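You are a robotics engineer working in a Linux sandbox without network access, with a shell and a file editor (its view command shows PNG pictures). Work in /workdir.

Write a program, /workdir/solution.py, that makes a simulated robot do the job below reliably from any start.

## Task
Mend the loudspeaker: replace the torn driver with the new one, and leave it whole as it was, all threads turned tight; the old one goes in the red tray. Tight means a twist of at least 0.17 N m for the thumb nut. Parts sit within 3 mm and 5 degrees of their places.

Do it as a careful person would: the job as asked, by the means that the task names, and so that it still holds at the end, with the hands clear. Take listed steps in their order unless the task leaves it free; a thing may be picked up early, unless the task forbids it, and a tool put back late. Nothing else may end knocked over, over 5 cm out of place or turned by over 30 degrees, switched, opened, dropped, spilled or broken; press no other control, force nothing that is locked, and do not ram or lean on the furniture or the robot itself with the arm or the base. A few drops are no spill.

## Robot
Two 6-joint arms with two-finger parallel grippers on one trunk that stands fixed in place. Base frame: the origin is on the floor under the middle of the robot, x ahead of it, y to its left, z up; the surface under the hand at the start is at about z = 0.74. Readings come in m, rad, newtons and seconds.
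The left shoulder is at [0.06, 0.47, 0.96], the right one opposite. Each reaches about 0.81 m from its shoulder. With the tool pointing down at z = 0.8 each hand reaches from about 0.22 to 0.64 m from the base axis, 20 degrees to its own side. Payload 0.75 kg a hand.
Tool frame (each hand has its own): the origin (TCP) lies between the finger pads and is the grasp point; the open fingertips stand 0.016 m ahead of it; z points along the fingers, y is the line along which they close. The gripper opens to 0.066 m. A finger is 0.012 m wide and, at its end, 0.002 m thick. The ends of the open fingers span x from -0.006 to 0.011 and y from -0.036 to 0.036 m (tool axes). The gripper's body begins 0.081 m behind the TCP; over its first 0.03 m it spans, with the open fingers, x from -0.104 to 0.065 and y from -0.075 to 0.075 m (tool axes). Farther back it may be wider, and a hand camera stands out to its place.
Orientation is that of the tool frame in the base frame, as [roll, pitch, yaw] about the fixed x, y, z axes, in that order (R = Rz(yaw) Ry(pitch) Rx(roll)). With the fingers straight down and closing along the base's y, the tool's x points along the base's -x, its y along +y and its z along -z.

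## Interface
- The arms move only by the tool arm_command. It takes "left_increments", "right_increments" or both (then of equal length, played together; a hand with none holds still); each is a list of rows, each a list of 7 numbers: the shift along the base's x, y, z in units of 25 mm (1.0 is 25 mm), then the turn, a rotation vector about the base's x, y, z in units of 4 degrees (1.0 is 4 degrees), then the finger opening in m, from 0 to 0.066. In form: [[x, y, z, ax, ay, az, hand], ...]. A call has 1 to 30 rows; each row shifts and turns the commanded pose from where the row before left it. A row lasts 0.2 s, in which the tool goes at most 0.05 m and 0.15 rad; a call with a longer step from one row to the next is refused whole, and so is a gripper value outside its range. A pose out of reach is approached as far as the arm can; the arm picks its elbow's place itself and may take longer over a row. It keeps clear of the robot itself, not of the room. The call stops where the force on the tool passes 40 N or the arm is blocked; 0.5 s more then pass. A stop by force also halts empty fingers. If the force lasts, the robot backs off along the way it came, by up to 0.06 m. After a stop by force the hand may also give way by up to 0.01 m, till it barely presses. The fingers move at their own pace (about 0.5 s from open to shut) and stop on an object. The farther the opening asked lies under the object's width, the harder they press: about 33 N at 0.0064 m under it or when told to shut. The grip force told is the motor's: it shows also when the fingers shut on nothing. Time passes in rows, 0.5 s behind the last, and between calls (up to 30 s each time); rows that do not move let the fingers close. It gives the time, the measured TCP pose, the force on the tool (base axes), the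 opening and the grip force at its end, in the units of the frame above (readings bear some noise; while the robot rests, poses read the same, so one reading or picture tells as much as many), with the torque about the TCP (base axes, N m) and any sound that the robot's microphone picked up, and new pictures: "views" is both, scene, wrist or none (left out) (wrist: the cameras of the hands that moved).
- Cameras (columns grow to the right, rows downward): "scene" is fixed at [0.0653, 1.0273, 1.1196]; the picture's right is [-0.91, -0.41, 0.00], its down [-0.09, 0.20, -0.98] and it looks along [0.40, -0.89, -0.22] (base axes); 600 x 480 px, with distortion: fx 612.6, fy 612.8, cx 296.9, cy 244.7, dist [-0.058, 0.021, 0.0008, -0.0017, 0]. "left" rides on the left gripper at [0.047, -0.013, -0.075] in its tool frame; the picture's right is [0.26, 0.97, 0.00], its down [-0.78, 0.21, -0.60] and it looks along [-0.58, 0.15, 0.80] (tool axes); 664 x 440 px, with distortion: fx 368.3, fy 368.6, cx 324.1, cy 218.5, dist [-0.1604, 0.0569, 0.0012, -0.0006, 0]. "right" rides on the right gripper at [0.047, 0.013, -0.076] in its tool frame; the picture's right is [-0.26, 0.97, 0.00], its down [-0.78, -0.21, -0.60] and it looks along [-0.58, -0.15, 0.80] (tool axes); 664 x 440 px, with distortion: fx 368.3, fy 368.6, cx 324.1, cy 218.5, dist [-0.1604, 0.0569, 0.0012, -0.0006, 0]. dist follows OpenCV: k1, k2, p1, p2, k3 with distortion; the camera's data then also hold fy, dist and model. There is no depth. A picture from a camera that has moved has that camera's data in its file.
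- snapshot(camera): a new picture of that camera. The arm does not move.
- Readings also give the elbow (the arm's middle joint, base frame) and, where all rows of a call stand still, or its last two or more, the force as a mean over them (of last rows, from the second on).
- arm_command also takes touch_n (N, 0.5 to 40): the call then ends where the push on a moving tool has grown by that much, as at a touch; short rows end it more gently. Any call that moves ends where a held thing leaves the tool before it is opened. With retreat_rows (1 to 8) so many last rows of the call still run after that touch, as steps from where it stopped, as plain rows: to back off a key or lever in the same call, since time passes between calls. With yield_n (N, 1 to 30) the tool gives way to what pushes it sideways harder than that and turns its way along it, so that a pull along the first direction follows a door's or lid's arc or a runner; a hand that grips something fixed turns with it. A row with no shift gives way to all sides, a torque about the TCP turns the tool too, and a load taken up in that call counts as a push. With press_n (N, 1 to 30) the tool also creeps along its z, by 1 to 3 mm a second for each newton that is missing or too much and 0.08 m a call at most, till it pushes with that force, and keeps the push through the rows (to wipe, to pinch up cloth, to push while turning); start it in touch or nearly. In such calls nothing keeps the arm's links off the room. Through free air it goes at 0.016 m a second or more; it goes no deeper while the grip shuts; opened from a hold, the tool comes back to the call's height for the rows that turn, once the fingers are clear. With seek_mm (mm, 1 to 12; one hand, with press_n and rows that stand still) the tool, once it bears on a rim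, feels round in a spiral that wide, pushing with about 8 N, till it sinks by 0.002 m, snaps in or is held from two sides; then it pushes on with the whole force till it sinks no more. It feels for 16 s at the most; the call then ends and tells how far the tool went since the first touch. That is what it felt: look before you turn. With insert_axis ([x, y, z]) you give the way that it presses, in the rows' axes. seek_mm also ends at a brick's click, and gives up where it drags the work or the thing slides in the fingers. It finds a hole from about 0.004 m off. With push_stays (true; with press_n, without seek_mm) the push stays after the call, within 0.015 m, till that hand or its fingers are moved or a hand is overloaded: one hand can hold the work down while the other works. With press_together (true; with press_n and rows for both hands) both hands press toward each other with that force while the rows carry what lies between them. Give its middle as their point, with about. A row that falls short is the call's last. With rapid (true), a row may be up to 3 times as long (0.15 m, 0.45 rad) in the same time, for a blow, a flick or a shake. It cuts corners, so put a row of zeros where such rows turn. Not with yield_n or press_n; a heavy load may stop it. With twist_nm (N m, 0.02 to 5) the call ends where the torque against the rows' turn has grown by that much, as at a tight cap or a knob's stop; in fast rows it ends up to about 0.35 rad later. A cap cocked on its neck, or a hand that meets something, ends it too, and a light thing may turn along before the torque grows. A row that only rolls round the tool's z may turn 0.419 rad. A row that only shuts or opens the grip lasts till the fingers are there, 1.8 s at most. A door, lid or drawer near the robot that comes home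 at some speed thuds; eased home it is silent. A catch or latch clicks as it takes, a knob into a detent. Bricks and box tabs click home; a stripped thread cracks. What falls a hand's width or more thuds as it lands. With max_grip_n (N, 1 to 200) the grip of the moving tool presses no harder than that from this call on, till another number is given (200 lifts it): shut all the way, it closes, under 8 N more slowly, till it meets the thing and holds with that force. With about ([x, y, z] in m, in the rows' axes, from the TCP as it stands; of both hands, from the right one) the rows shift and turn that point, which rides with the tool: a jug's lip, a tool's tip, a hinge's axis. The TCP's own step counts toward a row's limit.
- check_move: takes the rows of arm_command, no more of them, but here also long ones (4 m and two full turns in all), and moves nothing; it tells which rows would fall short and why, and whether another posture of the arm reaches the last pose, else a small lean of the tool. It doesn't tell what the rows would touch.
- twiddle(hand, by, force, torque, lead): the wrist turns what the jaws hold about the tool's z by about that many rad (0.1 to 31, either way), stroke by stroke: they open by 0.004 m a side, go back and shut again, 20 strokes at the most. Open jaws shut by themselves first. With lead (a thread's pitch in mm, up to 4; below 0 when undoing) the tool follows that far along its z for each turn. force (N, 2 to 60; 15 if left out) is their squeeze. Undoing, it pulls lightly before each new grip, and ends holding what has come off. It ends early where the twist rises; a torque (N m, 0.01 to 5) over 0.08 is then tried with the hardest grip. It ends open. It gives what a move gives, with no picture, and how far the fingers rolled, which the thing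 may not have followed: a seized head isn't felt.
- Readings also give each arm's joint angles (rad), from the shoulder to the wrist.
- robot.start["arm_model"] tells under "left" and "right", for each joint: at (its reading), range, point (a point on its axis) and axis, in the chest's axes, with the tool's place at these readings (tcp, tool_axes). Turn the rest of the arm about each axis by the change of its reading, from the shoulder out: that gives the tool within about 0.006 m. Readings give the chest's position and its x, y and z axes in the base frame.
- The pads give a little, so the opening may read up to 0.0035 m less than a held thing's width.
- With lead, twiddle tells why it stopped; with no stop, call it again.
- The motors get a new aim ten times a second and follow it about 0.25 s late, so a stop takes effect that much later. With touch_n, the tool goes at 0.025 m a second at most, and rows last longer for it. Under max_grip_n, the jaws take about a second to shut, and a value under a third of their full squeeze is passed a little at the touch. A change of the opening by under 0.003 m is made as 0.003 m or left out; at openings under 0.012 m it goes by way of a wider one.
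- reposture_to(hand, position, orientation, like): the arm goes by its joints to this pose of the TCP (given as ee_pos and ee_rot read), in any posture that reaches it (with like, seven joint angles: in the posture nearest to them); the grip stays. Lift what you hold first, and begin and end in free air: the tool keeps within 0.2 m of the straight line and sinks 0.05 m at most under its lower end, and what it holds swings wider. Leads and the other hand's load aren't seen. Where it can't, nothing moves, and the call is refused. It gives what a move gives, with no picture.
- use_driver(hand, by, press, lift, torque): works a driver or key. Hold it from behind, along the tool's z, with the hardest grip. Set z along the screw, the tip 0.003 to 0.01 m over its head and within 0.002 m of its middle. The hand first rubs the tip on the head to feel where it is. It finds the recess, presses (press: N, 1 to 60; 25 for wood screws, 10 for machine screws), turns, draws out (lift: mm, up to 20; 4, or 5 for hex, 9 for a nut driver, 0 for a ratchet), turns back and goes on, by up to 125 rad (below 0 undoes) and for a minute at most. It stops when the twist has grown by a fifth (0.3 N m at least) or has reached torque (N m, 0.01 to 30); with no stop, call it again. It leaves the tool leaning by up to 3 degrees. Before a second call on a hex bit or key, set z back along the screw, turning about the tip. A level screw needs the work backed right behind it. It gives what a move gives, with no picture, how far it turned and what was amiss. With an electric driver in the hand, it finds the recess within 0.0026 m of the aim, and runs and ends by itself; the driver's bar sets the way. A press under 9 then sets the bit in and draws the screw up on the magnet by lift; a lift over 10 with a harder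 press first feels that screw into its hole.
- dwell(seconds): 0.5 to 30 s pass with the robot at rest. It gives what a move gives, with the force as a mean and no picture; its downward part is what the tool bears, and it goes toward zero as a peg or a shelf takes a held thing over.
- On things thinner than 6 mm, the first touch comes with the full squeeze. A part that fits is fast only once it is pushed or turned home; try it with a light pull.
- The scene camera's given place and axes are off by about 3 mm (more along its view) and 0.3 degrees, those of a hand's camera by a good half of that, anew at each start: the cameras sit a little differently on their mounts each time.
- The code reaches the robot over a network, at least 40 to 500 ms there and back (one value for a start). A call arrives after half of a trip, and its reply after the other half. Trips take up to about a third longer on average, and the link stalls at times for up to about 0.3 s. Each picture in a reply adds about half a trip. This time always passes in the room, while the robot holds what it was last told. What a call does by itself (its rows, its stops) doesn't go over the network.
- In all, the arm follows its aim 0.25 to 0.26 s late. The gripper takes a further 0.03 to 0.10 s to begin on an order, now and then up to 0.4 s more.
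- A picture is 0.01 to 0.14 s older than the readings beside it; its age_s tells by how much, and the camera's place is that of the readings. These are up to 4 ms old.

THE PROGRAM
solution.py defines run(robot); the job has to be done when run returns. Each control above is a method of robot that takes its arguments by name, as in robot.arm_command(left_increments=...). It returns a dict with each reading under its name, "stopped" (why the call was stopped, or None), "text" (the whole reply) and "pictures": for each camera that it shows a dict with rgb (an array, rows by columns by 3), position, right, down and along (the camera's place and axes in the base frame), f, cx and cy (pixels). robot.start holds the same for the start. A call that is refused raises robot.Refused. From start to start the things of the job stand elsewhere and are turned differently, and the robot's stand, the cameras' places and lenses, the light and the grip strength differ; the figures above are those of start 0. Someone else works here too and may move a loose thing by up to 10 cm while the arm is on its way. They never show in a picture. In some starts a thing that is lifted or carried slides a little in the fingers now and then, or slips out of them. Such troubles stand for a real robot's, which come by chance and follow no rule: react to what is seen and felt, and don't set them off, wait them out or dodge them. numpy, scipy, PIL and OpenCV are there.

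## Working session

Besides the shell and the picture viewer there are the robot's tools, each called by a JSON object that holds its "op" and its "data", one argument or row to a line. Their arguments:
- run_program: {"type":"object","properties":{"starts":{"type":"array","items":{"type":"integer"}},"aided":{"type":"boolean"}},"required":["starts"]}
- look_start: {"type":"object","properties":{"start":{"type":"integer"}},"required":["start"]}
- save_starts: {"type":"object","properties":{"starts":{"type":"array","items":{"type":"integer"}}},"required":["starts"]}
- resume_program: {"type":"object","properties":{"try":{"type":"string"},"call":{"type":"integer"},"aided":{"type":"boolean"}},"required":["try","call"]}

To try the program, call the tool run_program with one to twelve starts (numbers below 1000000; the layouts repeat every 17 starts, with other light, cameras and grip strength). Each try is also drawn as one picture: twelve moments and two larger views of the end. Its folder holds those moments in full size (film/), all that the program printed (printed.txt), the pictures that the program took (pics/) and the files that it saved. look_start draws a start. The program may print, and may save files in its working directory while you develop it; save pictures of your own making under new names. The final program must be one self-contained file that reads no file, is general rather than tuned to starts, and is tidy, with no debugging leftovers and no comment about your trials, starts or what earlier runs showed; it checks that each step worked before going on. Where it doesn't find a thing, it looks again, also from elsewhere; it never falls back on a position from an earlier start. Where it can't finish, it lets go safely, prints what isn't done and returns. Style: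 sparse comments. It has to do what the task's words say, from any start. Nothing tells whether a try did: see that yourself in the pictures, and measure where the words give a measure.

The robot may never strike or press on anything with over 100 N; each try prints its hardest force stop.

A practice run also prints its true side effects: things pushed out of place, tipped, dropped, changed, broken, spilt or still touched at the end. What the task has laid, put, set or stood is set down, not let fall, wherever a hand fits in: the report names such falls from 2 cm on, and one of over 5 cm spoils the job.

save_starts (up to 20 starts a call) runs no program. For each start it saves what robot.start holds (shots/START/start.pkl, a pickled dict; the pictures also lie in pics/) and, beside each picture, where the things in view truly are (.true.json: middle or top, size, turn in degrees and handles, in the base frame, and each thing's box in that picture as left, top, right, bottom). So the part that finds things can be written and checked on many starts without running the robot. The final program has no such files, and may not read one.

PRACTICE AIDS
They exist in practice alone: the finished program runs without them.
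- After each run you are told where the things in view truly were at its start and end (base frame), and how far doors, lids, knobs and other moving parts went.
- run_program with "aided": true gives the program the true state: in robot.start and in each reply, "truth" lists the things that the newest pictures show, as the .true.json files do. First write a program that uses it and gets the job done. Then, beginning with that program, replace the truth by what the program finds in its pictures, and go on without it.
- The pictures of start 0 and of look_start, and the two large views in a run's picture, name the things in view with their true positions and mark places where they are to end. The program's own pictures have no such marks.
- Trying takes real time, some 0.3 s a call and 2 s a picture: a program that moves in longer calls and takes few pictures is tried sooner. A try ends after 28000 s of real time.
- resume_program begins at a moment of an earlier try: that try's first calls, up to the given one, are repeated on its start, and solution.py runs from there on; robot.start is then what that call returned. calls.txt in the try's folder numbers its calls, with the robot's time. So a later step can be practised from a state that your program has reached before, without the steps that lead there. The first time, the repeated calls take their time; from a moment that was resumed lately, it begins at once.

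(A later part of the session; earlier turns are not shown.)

```bash
cd /workdir; ls; wc -l src/*.py; cat src/a_geom.py src/b_shapes.py
```

```text
__pycache__
build.py
dev.py
geo0.py
harness.py
kin0.py
last.sh
lg.sh
lib.py
mont.py
pics
runs
shots
solution.py
src
start0
t1.py
t2.py
t3.py
t4.py
t5.py
t6.py
t7.py
tab.py
v
viz.py
   79 src/a_geom.py
  222 src/b_shapes.py
  266 src/c_vision.py
  324 src/d_arm.py
  110 src/e_bench.py
  297 src/f_job.py
 1298 total
import cv2
import numpy as np
from scipy.spatial.transform import Rotation

MM = 0.001
DEG = np.pi / 180
X, Y, Z = np.eye(3)


# ---------------------------------------------------------------- rigid poses

def turn(vector):
    return cv2.Rodrigues(np.asarray(vector, float))[0]


def turn_of(matrix):
    return Rotation.from_matrix(matrix[:3, :3]).as_rotvec()


def pose(place=(0, 0, 0), axes=None):
    result = np.eye(4)
    result[:3, 3] = place
    if axes is not None:
        result[:3, :3] = axes
    return result


def inv(p):
    return pose(-p[:3, :3].T @ p[:3, 3], p[:3, :3].T)


def nudge(six):
    return pose(six[3:], turn(six[:3]))


def six_of(p):
    return np.r_[turn_of(p), p[:3, 3]]


def apply(p, points):
    return points @ p[:3, :3].T + p[:3, 3]


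def shifted(p, by):
    return pose(p[:3, 3] + by, p[:3, :3])


def yaw_of(p):
    return np.arctan2(p[1, 0] - p[0, 1], p[0, 0] + p[1, 1])


def tilt_of(p):
    return np.arccos(np.clip(p[2, 2], -1, 1))


def level(place, yaw=0.0):
    return pose(place, turn(Z * yaw))


def wrap(angle, period=2 * np.pi):
    return (angle + period / 2) % period - period / 2


def unit(v):
    return v / np.maximum(np.linalg.norm(v, axis=-1, keepdims=True), 1e-12)


def cross_matrix(v):
    return np.array([[0, -v[2], v[1]], [v[2], 0, -v[0]], [-v[1], v[0], 0]])


def adjoint(p):
    axes = p[:3, :3]
    return np.block([[axes, np.zeros((3, 3))], [cross_matrix(p[:3, 3]) @ axes, axes]])


def spread(tilt, yaw, side, height):
    """Covariance of a pose in its own frame, from degrees and millimetres."""
    return np.diag(np.r_[np.array([tilt, tilt, yaw]) * DEG, np.array([side, side, height]) * MM] ** 2)


# ---------------------------------------------------------------- the parts' shapes (given in mm)

def scatter(count):
    return (np.arange(count) * 0.6180339887 + 0.31) % 1


class Shape:
    """Upright boxes and cylinders that hide things, and the edges that show in a picture."""

    STEP = 0.4

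    def __init__(self, size):
        self.size = size * MM
        self.solids, self.walls, self.curves = [], [], []

    def curve(self, points, tangents, weight):
        self.curves.append(np.c_[points * MM, tangents, scatter(len(points)), np.full(len(points), weight)])

    def line(self, a, b, weight=1.0):
        a, b = np.array(a, float), np.array(b, float)
        length = np.linalg.norm(b - a)
        at = np.arange(0.5, length - 0.5, self.STEP)[:, None]
        self.curve(a + at * (b - a) / length, np.tile((b - a) / length, (len(at), 1)), weight)

    def circle(self, x, y, z, radius, weight=1.0):
        a = np.linspace(0, 2 * np.pi, int(2 * np.pi * radius / self.STEP), endpoint=False)
        c, s = np.cos(a), np.sin(a)
        self.curve(np.c_[x + radius * c, y + radius * s, z + 0 * a], np.c_[-s, c, 0 * a], weight)

    def rectangle(self, x0, x1, y0, y1, z, weight=1.0):
        corners = [(x0, y0, z), (x1, y0, z), (x1, y1, z), (x0, y1, z)]
        for i in range(4):
            self.line(corners[i - 1], corners[i], weight)

    def box(self, x0, x1, y0, y1, z0, z1, hole=None, weight=1.0):
        self.solids.append((np.array([x0, x1, y0, y1]) * MM, z0 * MM, z1 * MM, hole and np.array(hole) * MM))
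        if weight:
            self.rectangle(x0, x1, y0, y1, z0, weight)
            self.rectangle(x0, x1, y0, y1, z1, weight)
            for x, y in (x0, y0), (x1, y0), (x1, y1), (x0, y1):
                self.line((x, y, z0), (x, y, z1), weight)
            if hole:
                self.circle(*hole[:2], z0, hole[2], weight)
                self.circle(*hole[:2], z1, hole[2], weight)

    def tube(self, x, y, inner, outer, z0, z1, weight=1.0, ends=(True, True)):
        hole = np.array([x, y, inner]) * MM if inner else None
        self.solids.append((np.array([x, y, outer]) * MM, z0 * MM, z1 * MM, hole))
        if weight:
            self.walls.append((x * MM, y * MM, outer * MM, np.arange(z0 + 0.5, z1 - 0.5, self.STEP) * MM, weight))
            for z, shown in zip((z0, z1), ends):
                for radius in inner, outer:
                    if radius and shown:
                        self.circle(x, y, z, radius, weight)

    def merge(self):
        """Drops the edges that lie where two solids join."""
        edges = np.vstack(self.curves)
        x, y, z = edges[:, :3].T
        gap = 0.05 * MM
        for base, z0, z1, hole in self.solids:
            inside = (z > z0 - gap) & (z < z1 + gap)
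            if len(base) == 3:
                inside &= np.hypot(x - base[0], y - base[1]) < base[2] - gap
            else:
                inside &= (x > base[0] + gap) & (x < base[1] - gap) & (y > base[2] + gap) & (y < base[3] - gap)
            if hole is not None:
                inside &= np.hypot(x - hole[0], y - hole[1]) > hole[2] + gap
            edges[inside, 7] = 0
        self.curves = [edges[edges[:, 7] > 0]]

    def edges(self, eye):
        """Rows of point, tangent, rank and weight, with the outlines of the cylinders as seen from eye."""
        if len(self.curves) > 1:
            self.curves = [np.vstack(self.curves)]
        rows = list(self.curves)
        for x, y, radius, heights, weight in self.walls:
            away = np.hypot(eye[0] - x, eye[1] - y)
            if away > 1.2 * radius:
                for side in -1, 1:
                    a = np.arctan2(eye[1] - y, eye[0] - x) + side * np.arccos(radius / away)
                    row = np.tile([x + radius * np.cos(a), y + radius * np.sin(a), 0, 0, 0, 1, 0, weight],
                                  (len(heights), 1))
                    row[:, 2], row[:, 6] = heights, scatter(len(heights))
                    rows.append(row)
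        return np.vstack(rows)

    def hides(self, eye, points):
        ray = points - eye
        ray[np.abs(ray) < 1e-9] = 1e-9
        length = np.linalg.norm(ray, axis=1)
        flat = ray[:, 0] ** 2 + ray[:, 1] ** 2

        def slab(axis, low, high):
            a, b = (low - eye[axis]) / ray[:, axis], (high - eye[axis]) / ray[:, axis]
            return np.minimum(a, b), np.maximum(a, b)

        def disc(x, y, radius):
            middle = ((x - eye[0]) * ray[:, 0] + (y - eye[1]) * ray[:, 1]) / flat
            half = np.sqrt(np.maximum(middle ** 2 - ((x - eye[0]) ** 2 + (y - eye[1]) ** 2 - radius ** 2) / flat, 0))
            return middle - half, middle + half

        def both(a, b):
            return np.maximum(a[0], b[0]), np.minimum(a[1], b[1])

        hidden = np.zeros(len(points), bool)
        for base, z0, z1, hole in self.solids:
            span = disc(*base) if len(base) == 3 else both(slab(0, *base[:2]), slab(1, *base[2:]))
            span = both(both(span, slab(2, z0, z1)), (0, 1))
            through = span[1] - span[0]
            if hole is not None:
                free = both(span, disc(*hole))
                through -= np.maximum(free[1] - free[0], 0)
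            hidden |= through * length > 0.1 * MM
        return hidden

    def gap(self, points):
        """About how far the nearest of the points is from the solids."""
        x, y, z = points[np.linalg.norm(points[:, :2], axis=1) < self.size + 0.02].T
        least = 0.02
        for base, z0, z1, hole in self.solids:
            if len(base) == 3:
                away = np.hypot(x - base[0], y - base[1]) - base[2]
            else:
                away = np.max([base[0] - x, x - base[1], base[2] - y, y - base[3]], axis=0)
            if hole is not None:
                away = np.maximum(away, hole[2] - np.hypot(x - hole[0], y - hole[1]))
            least = np.max([away, z0 - z, z - z1], axis=0).min(initial=least)
        return least


STUD_Y, STUD_TOP = 67, 43
CABINET_HEIGHT = 110
DRIVER_FOOT = 48


def cabinet_shape():
    """Origin in the middle of the baffle, the studs along y, the label toward -x."""
    s = Shape(130)
    s.box(-85, 85, -85, 85, -CABINET_HEIGHT, 0, hole=(0, 0, 47), weight=0)
    s.rectangle(-85, 85, -85, 85, 0)
    s.rectangle(-85, 85, -85, 85, -8, 0.5)
    s.rectangle(-85, 85, -85, 85, -CABINET_HEIGHT, 0.3)
    s.rectangle(-78.8, -67.5, -25.5, 25.5, 0.4)
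    for a in -1, 1:
        s.tube(0, a * STUD_Y, 0, 3, 0, STUD_TOP)
        for b in -1, 1:
            s.line((85 * a, 85 * b, 0), (85 * a, 85 * b, -CABINET_HEIGHT), 0.5)
    return s


def driver_shape():
    """Origin in the middle of the flange's underside, the ears along y."""
    s = Shape(80)
    s.tube(0, 0, 38, 56, 0.5, 4)
    s.box(-11, 11, 50, 77.3, 0.5, 4, hole=(0, STUD_Y, 4))
    s.box(-11, 11, -77.3, -50, 0.5, 4, hole=(0, -STUD_Y, 4))
    s.merge()
    s.circle(0, 0, 4.2, 45)
    s.tube(0, 0, 0, 10, -18, 11, ends=(False, False))
    return s


def guard_shape():
    """Origin in the middle of the ring's underside, the ears along y."""
    s = Shape(80)
    s.tube(0, 0, 50, 56, 0.5, 5)
    s.box(-11, 11, 53, 77.3, 0.5, 5, hole=(0, STUD_Y, 4))
    s.box(-11, 11, -77.3, -53, 0.5, 5, hole=(0, -STUD_Y, 4))
    s.merge()
    for x, half in (-28, 41), (0, 50), (28, 41):
        s.box(x - 1.5, x + 1.5, -half, half, 1, 4.5)
    s.box(-5.8, 5.8, -15.6, 15.6, 2, 17.5, weight=0.5)
    return s


def sleeve_shape():
    s = Shape(25)
    s.tube(0, 0, 4, 7.5, 0, 22)
    return s


def nut_shape():
    s = Shape(20)
    s.tube(0, 0, 3.1, 12.5, 0, 14)
    return s


FINGERTIP = 16 * MM
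FINGER_HULLS = [
    [(8.3, 0, 16), (8.3, 1.7, 16), (-1, 0, 16), (20.7, 29.5, -46), (20.7, 0, -46), (-30, 7.8, -62), (0, 30, -62)],
    [(26.5, 3.5, -46), (26.5, 23, -46), (27.5, 3.5, -54), (27.5, 23, -54), (15, 3.5, -64), (15, 23, -64)],
]


def fingers_shape(opening):
    """The fingers' outlines, in the tool's frame."""
    s = Shape(60)
    half = opening / MM / 2
    for side in -1, 1:
        s.line((8.5, side * (half + 2.1), 15), (15.9, side * (half + 18.7), -22))
        s.line((7.8, side * half, 16), (-0.5, side * half, 16), 3.0)
        s.line((-1.7, side * (half + 0.2), 14), (-19.5, side * (half + 5), -34))
    return s


def finger_points(opening):
    """For each convex piece of the fingers, points that fill it."""
    pieces = []
    for hull in FINGER_HULLS:
        corners = np.array(hull) * MM + Y * opening / 2
        points = np.unique(np.linspace(corners[:, None], corners[None], 14).reshape(-1, 3).round(5), axis=0)
        pieces += [points, points * [1, -1, 1]]
    return pieces


def hand_points(opening):
    body = np.mgrid[-104:66:6.5, -75:76:6, -111:-80:30].reshape(3, -1).T
    camera = np.mgrid[30:66:5, -35:36:5, -68:-67].reshape(3, -1).T
    return np.vstack(finger_points(opening) + [body * MM, camera * MM])
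```

```bash
cd /workdir; cat src/c_vision.py
```

```text
# ---------------------------------------------------------------- pictures and fitting shapes to them

class Picture:
    """A camera's picture, with its lens and the edges in it."""

    def __init__(self, data):
        self.rgb = np.ascontiguousarray(data["rgb"])
        self.height, self.width = self.rgb.shape[:2]
        self.focal = np.array([data["f"], data.get("fy", data["f"])])
        self.centre = np.array([data["cx"], data["cy"]])
        self.dist = np.array(data.get("dist", np.zeros(5)), float)
        axes = Rotation.from_matrix(np.c_[data["right"], data["down"], data["along"]]).as_matrix()
        self.told = pose(data["position"], axes)
        self.soft = cv2.GaussianBlur(self.rgb.astype(np.float32), (0, 0), 0.6) + 25
        self.covered = np.zeros((self.height, self.width), np.uint8)
        self.maps = {}

    def project(self, points):
        x, y = (points[:, :2] / np.maximum(points[:, 2:], 1e-3)).T.clip(-1.6, 1.6)
        k1, k2, p1, p2, k3 = self.dist
        r2 = x * x + y * y
        radial = 1 + r2 * (k1 + r2 * (k2 + r2 * k3))
        bent = np.c_[x * radial + 2 * p1 * x * y + p2 * (r2 + 2 * x * x),
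                     y * radial + p1 * (r2 + 2 * y * y) + 2 * p2 * x * y]
        return bent * self.focal + self.centre

    def slopes(self, points):
        """How the pixels move with the points: an array of n by 2 by 3."""
        pixels = self.project(points)
        return np.stack([self.project(points + 1e-5 * axis) - pixels for axis in np.eye(3)], 2) / 1e-5

    def rays(self, pixels):
        pixels = np.array(pixels, float).reshape(-1, 2)
        points = np.c_[(pixels - self.centre) / self.focal, np.ones(len(pixels))]
        for _ in range(12):
            points[:, :2] += (pixels - self.project(points)) / self.focal
        return points

    def shows(self, pixels, margin=4):
        u, v = pixels.T
        inside = (u > margin) & (u < self.width - 1 - margin) & (v > margin) & (v < self.height - 1 - margin)
        inside[inside] = self.covered[v[inside].astype(int), u[inside].astype(int)] == 0
        return inside

    def sample(self, image, pixels):
        grid = pixels.astype(np.float32).reshape(len(pixels), -1, 2)
        found = cv2.remap(image, grid[..., 0], grid[..., 1], cv2.INTER_LINEAR, borderMode=cv2.BORDER_REPLICATE)
        return found.reshape(pixels.shape[:-1] + image.shape[2:])

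    def edge_map(self, blur):
        """For eight directions, how near each pixel is to an edge across that direction."""
        if blur not in self.maps:
            smooth = cv2.GaussianBlur(np.log(self.soft), (0, 0), 1.0)
            gx, gy = (cv2.Sobel(smooth, cv2.CV_32F, i, 1 - i, scale=1 / 8) for i in (1, 0))
            xx, yy, xy = (gx * gx).mean(2), (gy * gy).mean(2), (gx * gy).mean(2)
            angle = np.arctan2(2 * xy, xx - yy) / 2
            size = np.sqrt(np.hypot(xx - yy, 2 * xy))
            size = np.maximum(size - 1.5 * np.median(size), 0)
            size = size / (size + 0.04) * (self.covered == 0)
            layers = []
            for k in range(8):
                layer = (size * np.exp(-(wrap(angle - k * np.pi / 8, np.pi) / 0.3) ** 2)).astype(np.float32)
                layer = cv2.dilate(layer, np.ones((2 * int(blur / 2) + 1,) * 2, np.uint8))
                layers.append(cv2.GaussianBlur(layer, (0, 0), blur / 2))
            self.maps[blur] = np.array(layers)
        return self.maps[blur]

    def crossings(self, pixels, normals, reach):
        """Offsets along the normals at which edges cross, and their strengths from 0 to 1."""
        at = np.arange(-reach - 1.0, reach + 1.01, 0.5)
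        across = normals[:, ::-1] * [1, -1]
        line = pixels[:, None] + at[None, :, None] * normals[:, None]
        profile = sum(self.sample(self.soft, line + k * across[:, None]) for k in (-1.2, 0, 1.2)) / 3
        slope = np.sqrt(((profile[:, 2:] - profile[:, :-2]) ** 2).mean(2))
        before, here, after = slope[:, :-2], slope[:, 1:-1], slope[:, 2:]
        peak = (here > before) & (here >= after)
        offsets = at[2:-2] + 0.25 * (before - after) / np.minimum(before - 2 * here + after, -1e-9) * peak
        clear = np.maximum(here / profile[:, 2:-2].mean(2) - 0.012, 0) * peak
        return offsets, clear / (clear + 0.04)


class Outline:
    """The visible edge points of a shape in a picture, and the picture's edges near them."""

    def __init__(self, picture, shape, in_camera, others, spacing=3.0):
        self.picture = picture
        eye = inv(in_camera)[:3, 3]
        rows = shape.edges(eye)
        points = apply(in_camera, rows[:, :3])
        pixels = picture.project(points)
        ahead = picture.project(points + rows[:, 3:6] @ in_camera[:3, :3].T * shape.STEP * MM)
        keep = rows[:, 6] * spacing < np.linalg.norm(ahead - pixels, axis=1)
        keep &= (points[:, 2] > 0.03) & picture.shows(pixels)
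        for other, where in [(shape, in_camera)] + others:
            local = inv(where)
            keep[keep] = ~other.hides(local[:3, 3], apply(local, points[keep]))
        self.points, self.weights, self.pixels = rows[keep, :3], rows[keep, 7], pixels[keep]
        self.normals = unit(ahead - pixels)[keep, ::-1] * [1, -1]
        self.offsets = self.strengths = None

    def slopes(self, in_camera):
        """How the pixels move with a nudge of the shape in its own frame."""
        moves = self.picture.slopes(apply(in_camera, self.points)) @ in_camera[:3, :3]
        return np.concatenate([np.cross(self.points[:, None], moves), moves], 2)

    def search(self, reach):
        self.offsets, self.strengths = self.picture.crossings(self.pixels, self.normals, reach)

    def misses(self, in_camera, width):
        """For each point the way to its best edge, and how well that edge agrees, from 0 to 1."""
        moved = ((self.picture.project(apply(in_camera, self.points)) - self.pixels) * self.normals).sum(1)
        miss = self.offsets - moved[:, None]
        agree = self.strengths * np.exp(-0.5 * (miss / width) ** 2)
        best = np.arange(len(miss)), agree.argmax(1)
        return miss[best], agree[best]


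class Fit:
    """Poses of cameras and things, fitted together to the edges in pictures and to what was known before."""

    EDGE_SIGMA = 1.5

    def __init__(self):
        self.poses, self.shapes, self.links, self.views = {}, {}, [], []
        self.covariance = None
        self.support = {}

    def add(self, name, where, covariance=None, shape=None, on=None):
        self.poses[name] = where if on is None else self.poses[on] @ where
        if shape is not None:
            self.shapes[name] = shape
        if covariance is not None:
            self.link(on, name, where, covariance)

    def link(self, on, name, where, covariance):
        self.links.append((on, name, inv(where), np.linalg.inv(covariance)))

    def view(self, picture, camera, names):
        self.views.append((picture, camera, list(names)))

    def between(self, a, b):
        return inv(self.poses[a]) @ self.poses[b]

    def columns(self, name):
        at = 6 * list(self.poses).index(name)
        return slice(at, at + 6)

    def relative_slopes(self, a, b):
        slopes = np.zeros((6, 6 * len(self.poses)))
        slopes[:, self.columns(b)] = np.eye(6)
        if a is not None:
            slopes[:, self.columns(a)] = -adjoint(self.between(b, a))
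        return slopes

    def doubt(self, a, b):
        slopes = self.relative_slopes(a, b)
        return slopes @ self.covariance @ slopes.T

    def outlines(self, spacing=3.0):
        found = []
        for picture, camera, names in self.views:
            placed = {name: (shape, self.between(camera, name)) for name, shape in self.shapes.items()}
            for name in names:
                outline = Outline(picture, *placed[name], [v for k, v in placed.items() if k != name], spacing)
                if len(outline.points) > 2:
                    found.append((camera, name, outline))
        return found

    def priors(self):
        size = 6 * len(self.poses)
        matrix, vector, cost = np.eye(size) * 1e-3, np.zeros(size), 0.0
        for on, name, back, information in self.links:
            miss = six_of(back @ (self.poses[name] if on is None else self.between(on, name)))
            slopes = self.relative_slopes(on, name)
            matrix += slopes.T @ information @ slopes
            vector -= slopes.T @ information @ miss
            cost += miss @ information @ miss
        return matrix, vector, cost

    def step(self, change):
        self.poses = {name: p @ nudge(change[self.columns(name)]) for name, p in self.poses.items()}

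    def refine(self, widths=(3.0, 1.5, 1.0)):
        """Returns the total agreement of the edges, less the strain on the links."""
        outlines = []
        for width in widths:
            outlines = self.outlines()
            for _, _, outline in outlines:
                outline.search(np.ceil(2.5 * width + 1))
            for _ in range(4):
                matrix, vector, _ = self.priors()
                for camera, name, outline in outlines:
                    in_camera = self.between(camera, name)
                    miss, agree = outline.misses(in_camera, width)
                    weights = agree * outline.weights / (self.EDGE_SIGMA * max(width, 1)) ** 2
                    own = np.einsum("ni,nij->nj", outline.normals, outline.slopes(in_camera))
                    slopes = self.relative_slopes(camera, name)
                    matrix += slopes.T @ (own.T * weights) @ own @ slopes
                    vector += slopes.T @ (own.T @ (weights * miss))
                self.covariance = np.linalg.inv(matrix)
                self.step(self.covariance @ vector)
        self.support = {name: np.zeros(2) for name in self.shapes}
        for camera, name, outline in outlines:
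            agree = outline.misses(self.between(camera, name), widths[-1])[1]
            self.support[name] += [agree @ outline.weights, outline.weights.sum()]
        return sum(s[0] for s in self.support.values()) - self.priors()[2]

    def share(self, name):
        found, sought = self.support[name]
        return found / max(sought, 1e-9)

    def guesses(self, count, rng):
        """Tries many poses that the links allow against blurred edge maps; returns the most promising."""
        matrix, vector, _ = self.priors()
        root = np.linalg.cholesky(np.linalg.inv(matrix))
        self.step(np.linalg.solve(matrix, vector))
        outlines = self.outlines(spacing=8.0)
        if not outlines:
            return [np.zeros(len(root))]
        moves = [o.slopes(self.between(c, n)) @ self.relative_slopes(c, n) @ root for c, n, o in outlines]
        stacked = np.concatenate(moves).reshape(-1, len(root))
        power, ways = np.linalg.eigh(stacked.T @ stacked / len(stacked) * 2)
        ways, reach = ways[:, power > 0.3], np.sqrt(power[power > 0.3])
        if not len(reach) or reach.max() < 2.5:
            return [np.zeros(len(root))]
        moves = [(m @ ways).astype(np.float32) for m in moves]

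        def scores(tries, blur):
            total = -0.25 * (tries ** 2).sum(1)
            for (_, _, outline), move in zip(outlines, moves):
                picture = outline.picture
                layer = np.round(np.arctan2(*outline.normals.T[::-1]) * 8 / np.pi).astype(int) % 8
                at = (outline.pixels[:, :, None] + 0.5).astype(np.float32) + move @ tries.T.astype(np.float32)
                u = at[:, 0].clip(0, picture.width - 1).astype(int)
                v = at[:, 1].clip(0, picture.height - 1).astype(int)
                total += outline.weights @ picture.edge_map(blur)[layer[:, None], v, u]
            return total

        def distinct(tries, values, most, apart):
            chosen = []
            for t in tries[np.argsort(-values)[:400]]:
                if len(chosen) < most and all(np.linalg.norm((t - c) * reach) > apart for c in chosen):
                    chosen.append(t)
            return np.array(chosen)

        tries = np.vstack([np.zeros(len(reach)), rng.normal(size=(2500, len(reach))) * 1.2])
        seeds = distinct(tries, scores(tries, 8), 10, 7)
        for blur, stride in (8, 4), (8, 2.5), (4, 2), (4, 1.3), (2, 1), (2, 0.6):
            tries = seeds[:, None] + rng.normal(size=(len(seeds), 90, len(reach))) * np.minimum(stride / reach, 0.6)
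            tries[:, 0] = seeds
            values = scores(tries.reshape(-1, len(reach)), blur).reshape(len(seeds), -1)
            seeds = tries[np.arange(len(seeds)), values.argmax(1)]
        return [root @ ways @ t for t in distinct(seeds, values.max(1), count, 2.5)]

    def solve(self, count=3):
        results = []
        changes = self.guesses(count, np.random.default_rng(0))
        start = self.poses
        for change in changes:
            self.poses = start
            self.step(change)
            results.append((self.refine(), self.poses, self.covariance, self.support))
        score, self.poses, self.covariance, self.support = max(results, key=lambda r: r[0])
        return score
```

```bash
cd /workdir; cat src/d_arm.py src/e_bench.py
```

```text
# ---------------------------------------------------------------- the arms

JOINTS = [0, 1, 3, 4, 5, 6]
DOWN = np.diag([-1.0, 1.0, -1.0])
OPEN = 0.066
PAD = np.array([2.5, 0, 11]) * MM
ON_AXIS = np.array([0, 0, 11]) * MM


def pointing(heading, lean=0.0):
    """Tool axes: the camera looks toward heading and the fingers lean that way from straight down."""
    return turn(Z * heading) @ turn(-Y * lean) @ DOWN


def holding(point, axes, pad=PAD):
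    return pose(point - axes @ pad, axes)


def heading_of(tool):
    return np.arctan2(-tool[0, 1], tool[1, 1])


class Chain:
    """The joints of one arm."""

    def __init__(self, model, chest):
        self.zero = np.array(model["at"])[JOINTS]
        self.limits = np.array(model["range"])[JOINTS]
        self.axes = unit(np.array(model["axis"])[JOINTS]) @ chest[:3, :3].T
        self.points = apply(chest, np.array(model["point"])[JOINTS])
        self.tool = chest @ pose(model["tcp"], Rotation.from_matrix(np.array(model["tool_axes"]).T).as_matrix())
        self.shoulder, elbow, wrist = self.points[[1, 2, 4]]
        self.span = np.linalg.norm(elbow - self.shoulder) + np.linalg.norm(wrist - elbow)
        self.wrist_in_tool = apply(inv(self.tool), wrist)

    def frames(self, q):
        """The tool's pose, and each joint's axis and a point on it."""
        where, axes, points = np.eye(4), np.empty((6, 3)), np.empty((6, 3))
        for j in range(6):
            axes[j], points[j] = where[:3, :3] @ self.axes[j], apply(where, self.points[j])
            spin = turn(self.axes[j] * (q[j] - self.zero[j]))
            where = where @ pose(self.points[j] - spin @ self.points[j], spin)
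        return where @ self.tool, axes, points

    def at(self, q):
        return self.frames(q)[0]

    def jacobian(self, q):
        tool, axes, points = self.frames(q)
        return tool, np.r_[axes.T, np.cross(axes, tool[:3, 3] - points).T]

    def slack(self, tool):
        """How much farther the arm could stretch."""
        return self.span - np.linalg.norm(apply(tool, self.wrist_in_tool) - self.shoulder)

    def azimuth(self, place):
        return np.arctan2(place[1] - self.shoulder[1], place[0] - self.shoulder[0])

    def solve(self, target, q):
        q = np.array(q, float)
        for _ in range(50):
            tool, jacobian = self.jacobian(q)
            miss = np.r_[turn_of(target[:3, :3] @ tool[:3, :3].T), target[:3, 3] - tool[:3, 3]]
            change = np.linalg.solve(jacobian.T @ jacobian + 1e-5 * np.eye(6), jacobian.T @ miss)
            q += change * min(1, 0.4 / max(np.abs(change).max(), 1e-9))
            q[2] = max(q[2], 0.22)
            if np.abs(change).max() < 1e-5:
                break
        q[5] = wrap(q[5])
        return q


class Calibration:
    """A Kalman filter over where the cabinet stands and how the arms and their cameras differ from the readings."""

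    OFFSET, SAG, MOUNT, LOCAL = slice(0, 6), slice(6, 12), slice(12, 18), slice(18, 24)
    CABINET = slice(48, 52)
    LOCAL_SIGMA = np.r_[np.full(3, 0.2 * DEG), np.full(3, 0.6 * MM)]

    def __init__(self):
        arm = np.r_[np.array([0.6, 0.6, 0.8, 1.5, 1.5, 2.0]) * DEG, np.array([0, 1.5, 2, 3, 3, 0]) * DEG + 1e-6,
                    np.full(3, 0.25 * DEG), np.full(3, 2 * MM), self.LOCAL_SIGMA]
        self.state = np.zeros(52)
        self.covariance = np.diag(np.r_[arm, arm, np.ones(4)] ** 2)

    def cabinet(self, state=None):
        x, y, z, yaw = (self.state if state is None else state)[self.CABINET]
        return level((x, y, z), yaw)

    def set_cabinet(self, where, side, height, yaw):
        self.state[self.CABINET] = np.r_[where[:3, 3], yaw_of(where)]
        self.covariance[self.CABINET] = self.covariance[:, self.CABINET] = 0
        self.loosen_cabinet(side, yaw, height)

    def loosen_cabinet(self, side, yaw, height=0.0):
        self.covariance[self.CABINET, self.CABINET] += np.diag([side, side, height, yaw]) ** 2

    def drift(self, first, keep):
        at = np.arange(first, first + 24)[self.LOCAL]
        self.state[at] *= keep
        self.covariance[at] *= keep
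        self.covariance[:, at] *= keep
        self.covariance[at, at] += (1 - keep ** 2) * self.LOCAL_SIGMA ** 2

    def expect(self, function):
        """The pose that a function of the state gives, its covariance, and its slopes."""
        where = function(self.state)
        back = inv(where)
        slopes = np.array([six_of(back @ function(self.state + 1e-6 * e)) / 1e-6 for e in np.eye(52)]).T
        return where, slopes @ self.covariance @ slopes.T + spread(0.03, 0.03, 0.1, 0.1), slopes

    def learn(self, expected, found, doubt):
        where, covariance, slopes = expected
        gain = self.covariance @ slopes.T @ np.linalg.inv(covariance)
        self.state += gain @ six_of(inv(where) @ found)
        self.covariance -= gain @ (covariance - doubt) @ gain.T
        self.covariance = (self.covariance + self.covariance.T) / 2


class Arm:
    """Moves one hand to true poses, allowing for calibration and for the joints' sag and friction."""

    FRICTION = np.array([2.0, 14, 8, 2, 4, 2]) * 1e-3

    def __init__(self, robot, side, calibration):
        self.robot, self.side, self.calibration = robot, side, calibration
        self.first = 0 if side == "left" else 24
        self.sign = 1 if side == "left" else -1
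        start = robot.start
        chest = pose(start["chest position"], Rotation.from_matrix(np.array(start["chest axes"]).T).as_matrix())
        self.chain = Chain(start["arm_model"][side], chest)
        self.q = None
        self.take(start)
        self.told_mount = inv(self.read) @ Picture(start["pictures"][side]).told
        self.opening = OPEN
        self.sag = np.array([0, -19, -10, 0, 0, 0]) * 1e-3
        self.lose_aim()

    def take(self, reply):
        self.reply = reply
        self.read = pose(reply[self.side + "_ee_pos"],
                         Rotation.from_euler("xyz", reply[self.side + "_ee_rot"]).as_matrix())
        self.width = reply[self.side + "_gripper_width"]
        self.squeeze = reply[self.side + "_grasp_force"]
        self.force = np.array(reply.get(self.side + "_mean force", reply[self.side + "_ft_force"]))
        self.torque = np.array(reply[self.side + "_ft_torque"])
        self.stopped = reply["stopped"]
        q = self.chain.solve(self.read, np.array(reply[self.side + "_joint angles"])[JOINTS])
        if self.q is not None:
            self.calibration.drift(self.first, np.exp(-0.02 - np.abs(q - self.q) @ [8, 5, 3, 3, 3, 1.5]))
        self.q = q

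    def lose_aim(self):
        """After a stop the commanded pose can only be guessed, till the next reposture."""
        self.aim, self.aim_known = self.chain.at(self.q + self.sag), False

    def own(self, state):
        return (self.calibration.state if state is None else state)[self.first:self.first + 24]

    def error(self, q, state=None):
        """The true tool pose in the frame of the pose that is read."""
        own = self.own(state)
        tool, axes, points = self.chain.frames(q)
        masses = np.array([tool[:3, 3], (points[2] + points[4]) / 2, points[4], *[(points[5] + tool[:3, 3]) / 2] * 3])
        levers = (np.cross(masses - points, -Z) * axes).sum(1) / [1, 0.3, 0.3, 0.3, 0.3, 1]
        bent = self.chain.at(q + own[Calibration.OFFSET] + own[Calibration.SAG] * levers)
        return inv(tool) @ bent @ nudge(own[Calibration.LOCAL])

    def tool(self, state=None):
        return self.read @ self.error(self.q, state)

    def mount(self, state=None):
        return self.told_mount @ nudge(self.own(state)[Calibration.MOUNT])

    def camera(self, state=None):
        return self.tool(state) @ self.mount(state)

    def plan(self, target):
        """The joint readings at which the tool is truly at the target."""
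        q, reading = self.q, target
        if np.linalg.norm(six_of(inv(self.read) @ target)) > 0.5:
            q = np.array([self.chain.azimuth(target[:3, 3]), 0.4, 1.4, 0, 1.3, 0])
        for _ in range(2):
            q = self.chain.solve(reading, q)
            reading = target @ inv(self.error(q))
        return self.chain.solve(reading, q)

    def reaches(self, target):
        return self.chain.slack(target) > 7 * MM

    def call(self, control, **arguments):
        self.take(getattr(self.robot, control)(**arguments))
        return self.reply

    def rows(self, aims, openings=None, **options):
        """Leads the commanded pose through the given poses."""
        openings = [self.opening] * len(aims) if openings is None else openings
        self.opening = openings[-1]
        steps = [[*(b[:3, 3] - a[:3, 3]) / 0.025, *turn_of(b[:3, :3] @ a[:3, :3].T) / (4 * DEG), w]
                 for a, b, w in zip([self.aim] + aims, aims, openings)]
        for at in range(0, len(steps), 30):
            self.call("arm_command", **{self.side + "_increments": np.array(steps[at:at + 30]).tolist()},
                      views="none", **options)
            if self.stopped:
                return self.lose_aim()
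        self.aim = aims[-1]

    def lead(self, target):
        """The joint angles to command, so that the tool comes to rest at the target."""
        q = self.plan(target)
        change = q - self.q
        lag = self.chain.solve(self.aim, self.q) - self.q
        wanted = self.sag + self.FRICTION * np.sign(change)
        share = np.where((wanted - lag) * change > 0, np.abs(change) / 0.004, np.abs(change) / 0.05 - 0.5)
        return q + lag + (wanted - lag) * share.clip(0, 1)

    def learn_sag(self, before):
        lag = self.chain.solve(self.aim, self.q) - self.q
        moved = self.q - before
        sag = (lag - self.FRICTION * np.sign(moved)).clip(-0.06, 0.03)
        self.sag += 0.35 * (sag - self.sag) * (np.abs(moved) > 0.015) * [0, 1, 1, 0, 1, 0]

    def reposture(self, target):
        """Goes by the joints, in free air."""
        q = self.lead(target)
        aim = self.chain.at(q)
        self.call("reposture_to", hand=self.side, position=aim[:3, 3].tolist(), like=np.insert(q, 2, 0).tolist(),
                  orientation=Rotation.from_matrix(aim[:3, :3]).as_euler("xyz").tolist())
        self.aim, self.aim_known = aim, True

    def move(self, target, opening=None, pace=0.025, free=True):
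        """One straight move."""
        if opening is not None:
            self.opening = opening
        before, first, last = self.q, self.chain.solve(self.aim, self.q), self.lead(target)
        start, end = self.aim, self.chain.at(last)
        shift, spin = end[:3, 3] - start[:3, 3], turn_of(inv(start) @ end)
        rolled = np.abs(last - first)[[0, 3, 5]].sum()
        wide = rolled > 1.5
        count = int(np.ceil(max(np.linalg.norm(shift) / pace, (wide * rolled + np.linalg.norm(spin)) / 0.13, 1)))
        aims = [pose(start[:3, 3] + t * shift,
                     self.chain.at(first + t * (last - first))[:3, :3] if wide else start[:3, :3] @ turn(t * spin))
                for t in np.linspace(0, 1, count + 1)[1:]]
        self.rows(aims + [end])
        if free and not self.stopped:
            self.learn_sag(before)

    def rolled(self, by, rise=0.0, step=0.41, start=None):
        """Commanded poses that turn the wrist alone, clockwise from above."""
        start = self.aim if start is None else start
        count = int(np.ceil(max(abs(by) / step, abs(rise) / (0.5 * MM), 1)))
        return [shifted(start @ level((0, 0, 0), by * t), Z * rise * t) for t in np.linspace(0, 1, count + 1)[1:]]

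    def miss(self, target, point=PAD):
        """How far a point of the tool is from where the target puts it, and the tool's turn from the target."""
        tool = self.tool()
        return apply(target, point) - apply(tool, point), turn_of(target[:3, :3] @ tool[:3, :3].T)

    def settle(self, target, side=0.7 * MM, height=2 * MM, angle=1 * DEG, point=PAD, tries=6):
        """Corrects only what is amiss, since every joint that is moved jumps a little."""
        ways = turn(Z * self.chain.azimuth(target[:3, 3]))
        for left in range(tries, -1, -1):
            shift, spin = self.miss(target, point)
            if np.hypot(*shift[:2]) < side and abs(shift[2]) < height and np.linalg.norm(spin) < angle:
                return True
            if left:
                shift, spin = shift @ ways, spin @ ways
                shift = ways @ (shift * (np.abs(shift) > 0.55 * np.array([side, side, height])))
                spin = ways @ (spin * (np.abs(spin) > 0.55 * angle))
                tool = self.tool()
                axes = turn(spin) @ tool[:3, :3]
                self.move(pose(apply(tool, point) + shift - axes @ point, axes))
        return False

    def sink(self, target, point=PAD, short=1 * MM, steer=0.6):
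        """Goes down in steps, steering the point to the target, till it is that close above it or held up."""
        gaps = [-self.miss(target, point)[0][2]]
        if gaps[0] > 12 * MM:
            self.move(shifted(target, Z * 9 * MM), pace=0.012)
        elif gaps[0] > short:
            self.rows([shifted(self.chain.at(self.lead(shifted(target, Z * (gaps[0] - 0.01)))), Z * 0.008)])
        while not self.stopped and len(gaps) < 14:
            shift = self.miss(target, point)[0]
            gaps.append(-shift[2])
            if gaps[-1] < short:
                return True
            if len(gaps) > 3 and gaps[-4] - gaps[-1] < 1.5 * MM:
                break
            down = np.clip(gaps[-1] - short, 2 * MM, 4 * MM)
            self.rows([shifted(self.aim, steer * shift * [1, 1, 0] - Z * down)])
        return False

    def grip(self, opening):
        self.rows([self.aim] * 2, [opening] * 2)

    def picture(self):
        picture = Picture(self.robot.snapshot(camera=self.side)["pictures"][self.side])
        self.cover(picture, self.width)
        return picture

    def cover(self, picture, opening):
        """Marks where the fingers stand in the picture."""
        for points in finger_points(opening):
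            seen = apply(inv(self.mount()), points)
            seen = seen[np.abs(seen[:, :2]).max(1) < 1.55 * seen[:, 2]]
            if len(seen) > 2:
                cv2.fillConvexPoly(picture.covered, cv2.convexHull(picture.project(seen).astype(np.int32)), 1)
        picture.covered = cv2.dilate(picture.covered, np.ones((7, 7), np.uint8))

    def calibrate_mount(self, picture):
        """Finds the camera's place on the hand from the fingers in its picture."""
        covered, picture.covered = picture.covered, np.zeros_like(picture.covered)
        expected = self.calibration.expect(lambda state: inv(self.mount(state)))
        fit = Fit()
        fit.add("camera", np.eye(4), spread(1e-3, 1e-3, 1e-3, 1e-3))
        fit.add("fingers", *expected[:2], fingers_shape(self.width), on="camera")
        fit.view(picture, "camera", ["fingers"])
        fit.solve()
        picture.covered, picture.maps = covered, {}
        if fit.share("fingers") > 0.55:
            self.calibration.learn(expected, fit.between("camera", "fingers"), fit.doubt("camera", "fingers"))
        return fit


# ---------------------------------------------------------------- what is where

FIXED = spread(1e-3, 1e-3, 1e-3, 1e-3)
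SEATED = spread(0.2, 0.7, 0.6, 0.2)
THREADED = spread(0.3, 0.1, 0.15, 0.6)
RESTING = spread(0.4, 2, 1.5, 0.4)
ON_TABLE = spread(0.8, 3, 3, 2)
GRIPPED = np.diag(np.r_[np.array([1.2, 5, 1.5]) * DEG, np.array([1.5, 0.5, 1.5]) * MM] ** 2)


class Part:
    """A loose part. Its pose is given in the frame of what carries it: "studs", "baffle", "table" or an arm."""

    def __init__(self, name, shape, seat, hold, width, foot=0, holes=(0,), headings=None):
        self.name, self.shape = name, shape
        self.seat, self.hold, self.width = pose(np.array(seat) * MM), Z * hold * MM, width * MM
        self.foot, self.holes = foot * MM, np.outer(holes, Y) * MM
        self.round, self.headings = headings is None, np.array(headings or [0]) * DEG
        self.on, self.where = "studs", self.seat
        self.share = self.sought = 0.0

    @property
    def seen(self):
        return self.share > 0.4 and self.sought > 15


class Bench:
    """Keeps track of the cabinet and the parts through the hands' cameras."""

    def __init__(self, robot):
        self.robot = robot
        self.calibration = Calibration()
        self.arms = [Arm(robot, side, self.calibration) for side in ("left", "right")]
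        self.cabinet_shape = cabinet_shape()
        studs = {"left": STUD_Y, "right": -STUD_Y}
        self.nuts = [Part(k + " nut", nut_shape(), (0, y, 31), 8, 25) for k, y in studs.items()]
        self.sleeves = [Part(k + " sleeve", sleeve_shape(), (0, y, 4), 12, 15) for k, y in studs.items()]
        ears = STUD_Y, -STUD_Y
        self.guard = Part("guard", guard_shape(), (0, 0, 26), 13, 31, 0, ears, [0])
        self.torn, self.new = (Part(k + " driver", driver_shape(), (0, 0, 0), 3, 20, DRIVER_FOOT, ears, headings)
                               for k, headings in (("torn", [0, 20, 30, 40, 50]), ("new", [10, 20, 30, 40])))
        self.parts = self.nuts + self.sleeves + [self.guard, self.torn]
        for arm in self.arms:
            arm.calibrate_mount(Picture(robot.start["pictures"][arm.side]))

    @property
    def cabinet(self):
        return self.calibration.cabinet()

    @property
    def table_height(self):
        return self.cabinet[2, 3] - CABINET_HEIGHT * MM

    def place_of(self, part):
        if isinstance(part.on, Arm):
            return part.on.tool() @ part.where
        return part.where if part.on in ("table", "lost") else self.cabinet @ part.where

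    def jostled(self):
        self.calibration.loosen_cabinet(1.5 * MM, 1 * DEG)

    def look(self, arm, picture=None):
        """Takes a picture and corrects the calibration and the poses of all that it shows."""
        picture = picture or arm.picture()
        calibration = self.calibration
        expected = calibration.expect(lambda state: inv(arm.camera(state)) @ calibration.cabinet(state))
        fit = Fit()
        fit.add("camera", arm.camera(), FIXED)
        fit.add("cabinet", *expected[:2], self.cabinet_shape, on="camera")
        for part in self.parts:
            place, yaw = part.where[:3, 3], yaw_of(part.where)
            if part.on is arm:
                moved = adjoint(inv(part.where) @ pose(PAD))
                fit.add(part.name, inv(arm.mount()) @ part.where, moved @ GRIPPED @ moved.T, part.shape, on="camera")
            elif part.on == "studs":
                fit.add(part.name, level([*part.seat[:2, 3], place[2]], yaw), THREADED if part in self.nuts else SEATED,
                        part.shape, on="cabinet")
            elif part.on == "baffle":
                fit.add(part.name, level([*place[:2], part.foot], yaw), RESTING, part.shape, on="cabinet")
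            elif part.on == "table" and np.linalg.norm(place - arm.camera()[:3, 3]) < 0.33:
                fit.add(part.name, level(place, yaw), ON_TABLE, part.shape)
        fit.view(picture, "camera", fit.shapes)
        fit.solve()
        self.cabinet_seen = fit.support["cabinet"][0] > 25 and fit.share("cabinet") > 0.35
        if self.cabinet_seen:
            calibration.learn(expected, fit.between("camera", "cabinet"), fit.doubt("camera", "cabinet"))
        for part in self.parts:
            part.share = part.sought = 0.0
            if part.name in fit.poses:
                part.share, part.sought = fit.share(part.name), fit.support[part.name][1]
                if part.seen and part.on in ("studs", "baffle"):
                    part.where = fit.between("cabinet", part.name)
                elif part.seen:
                    part.where = (arm.mount() if part.on is arm else arm.camera()) @ fit.between("camera", part.name)
        return fit

    def seek(self, arm, picture, part, where, doubt):
        """Looks for one part about a pose. Gives how much of it shows, the share of its edges found, and its pose."""
        fit = Fit()
        fit.add("camera", arm.camera(), FIXED)
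        fit.add("cabinet", self.cabinet, FIXED, self.cabinet_shape)
        for other in self.parts:
            if other is not part and other.on != "lost":
                fit.add(other.name, self.place_of(other), FIXED, other.shape)
        fit.add(part.name, where, doubt, part.shape)
        fit.view(picture, "camera", [part.name])
        fit.solve()
        return fit.support[part.name][1], fit.share(part.name), fit.poses[part.name]
```

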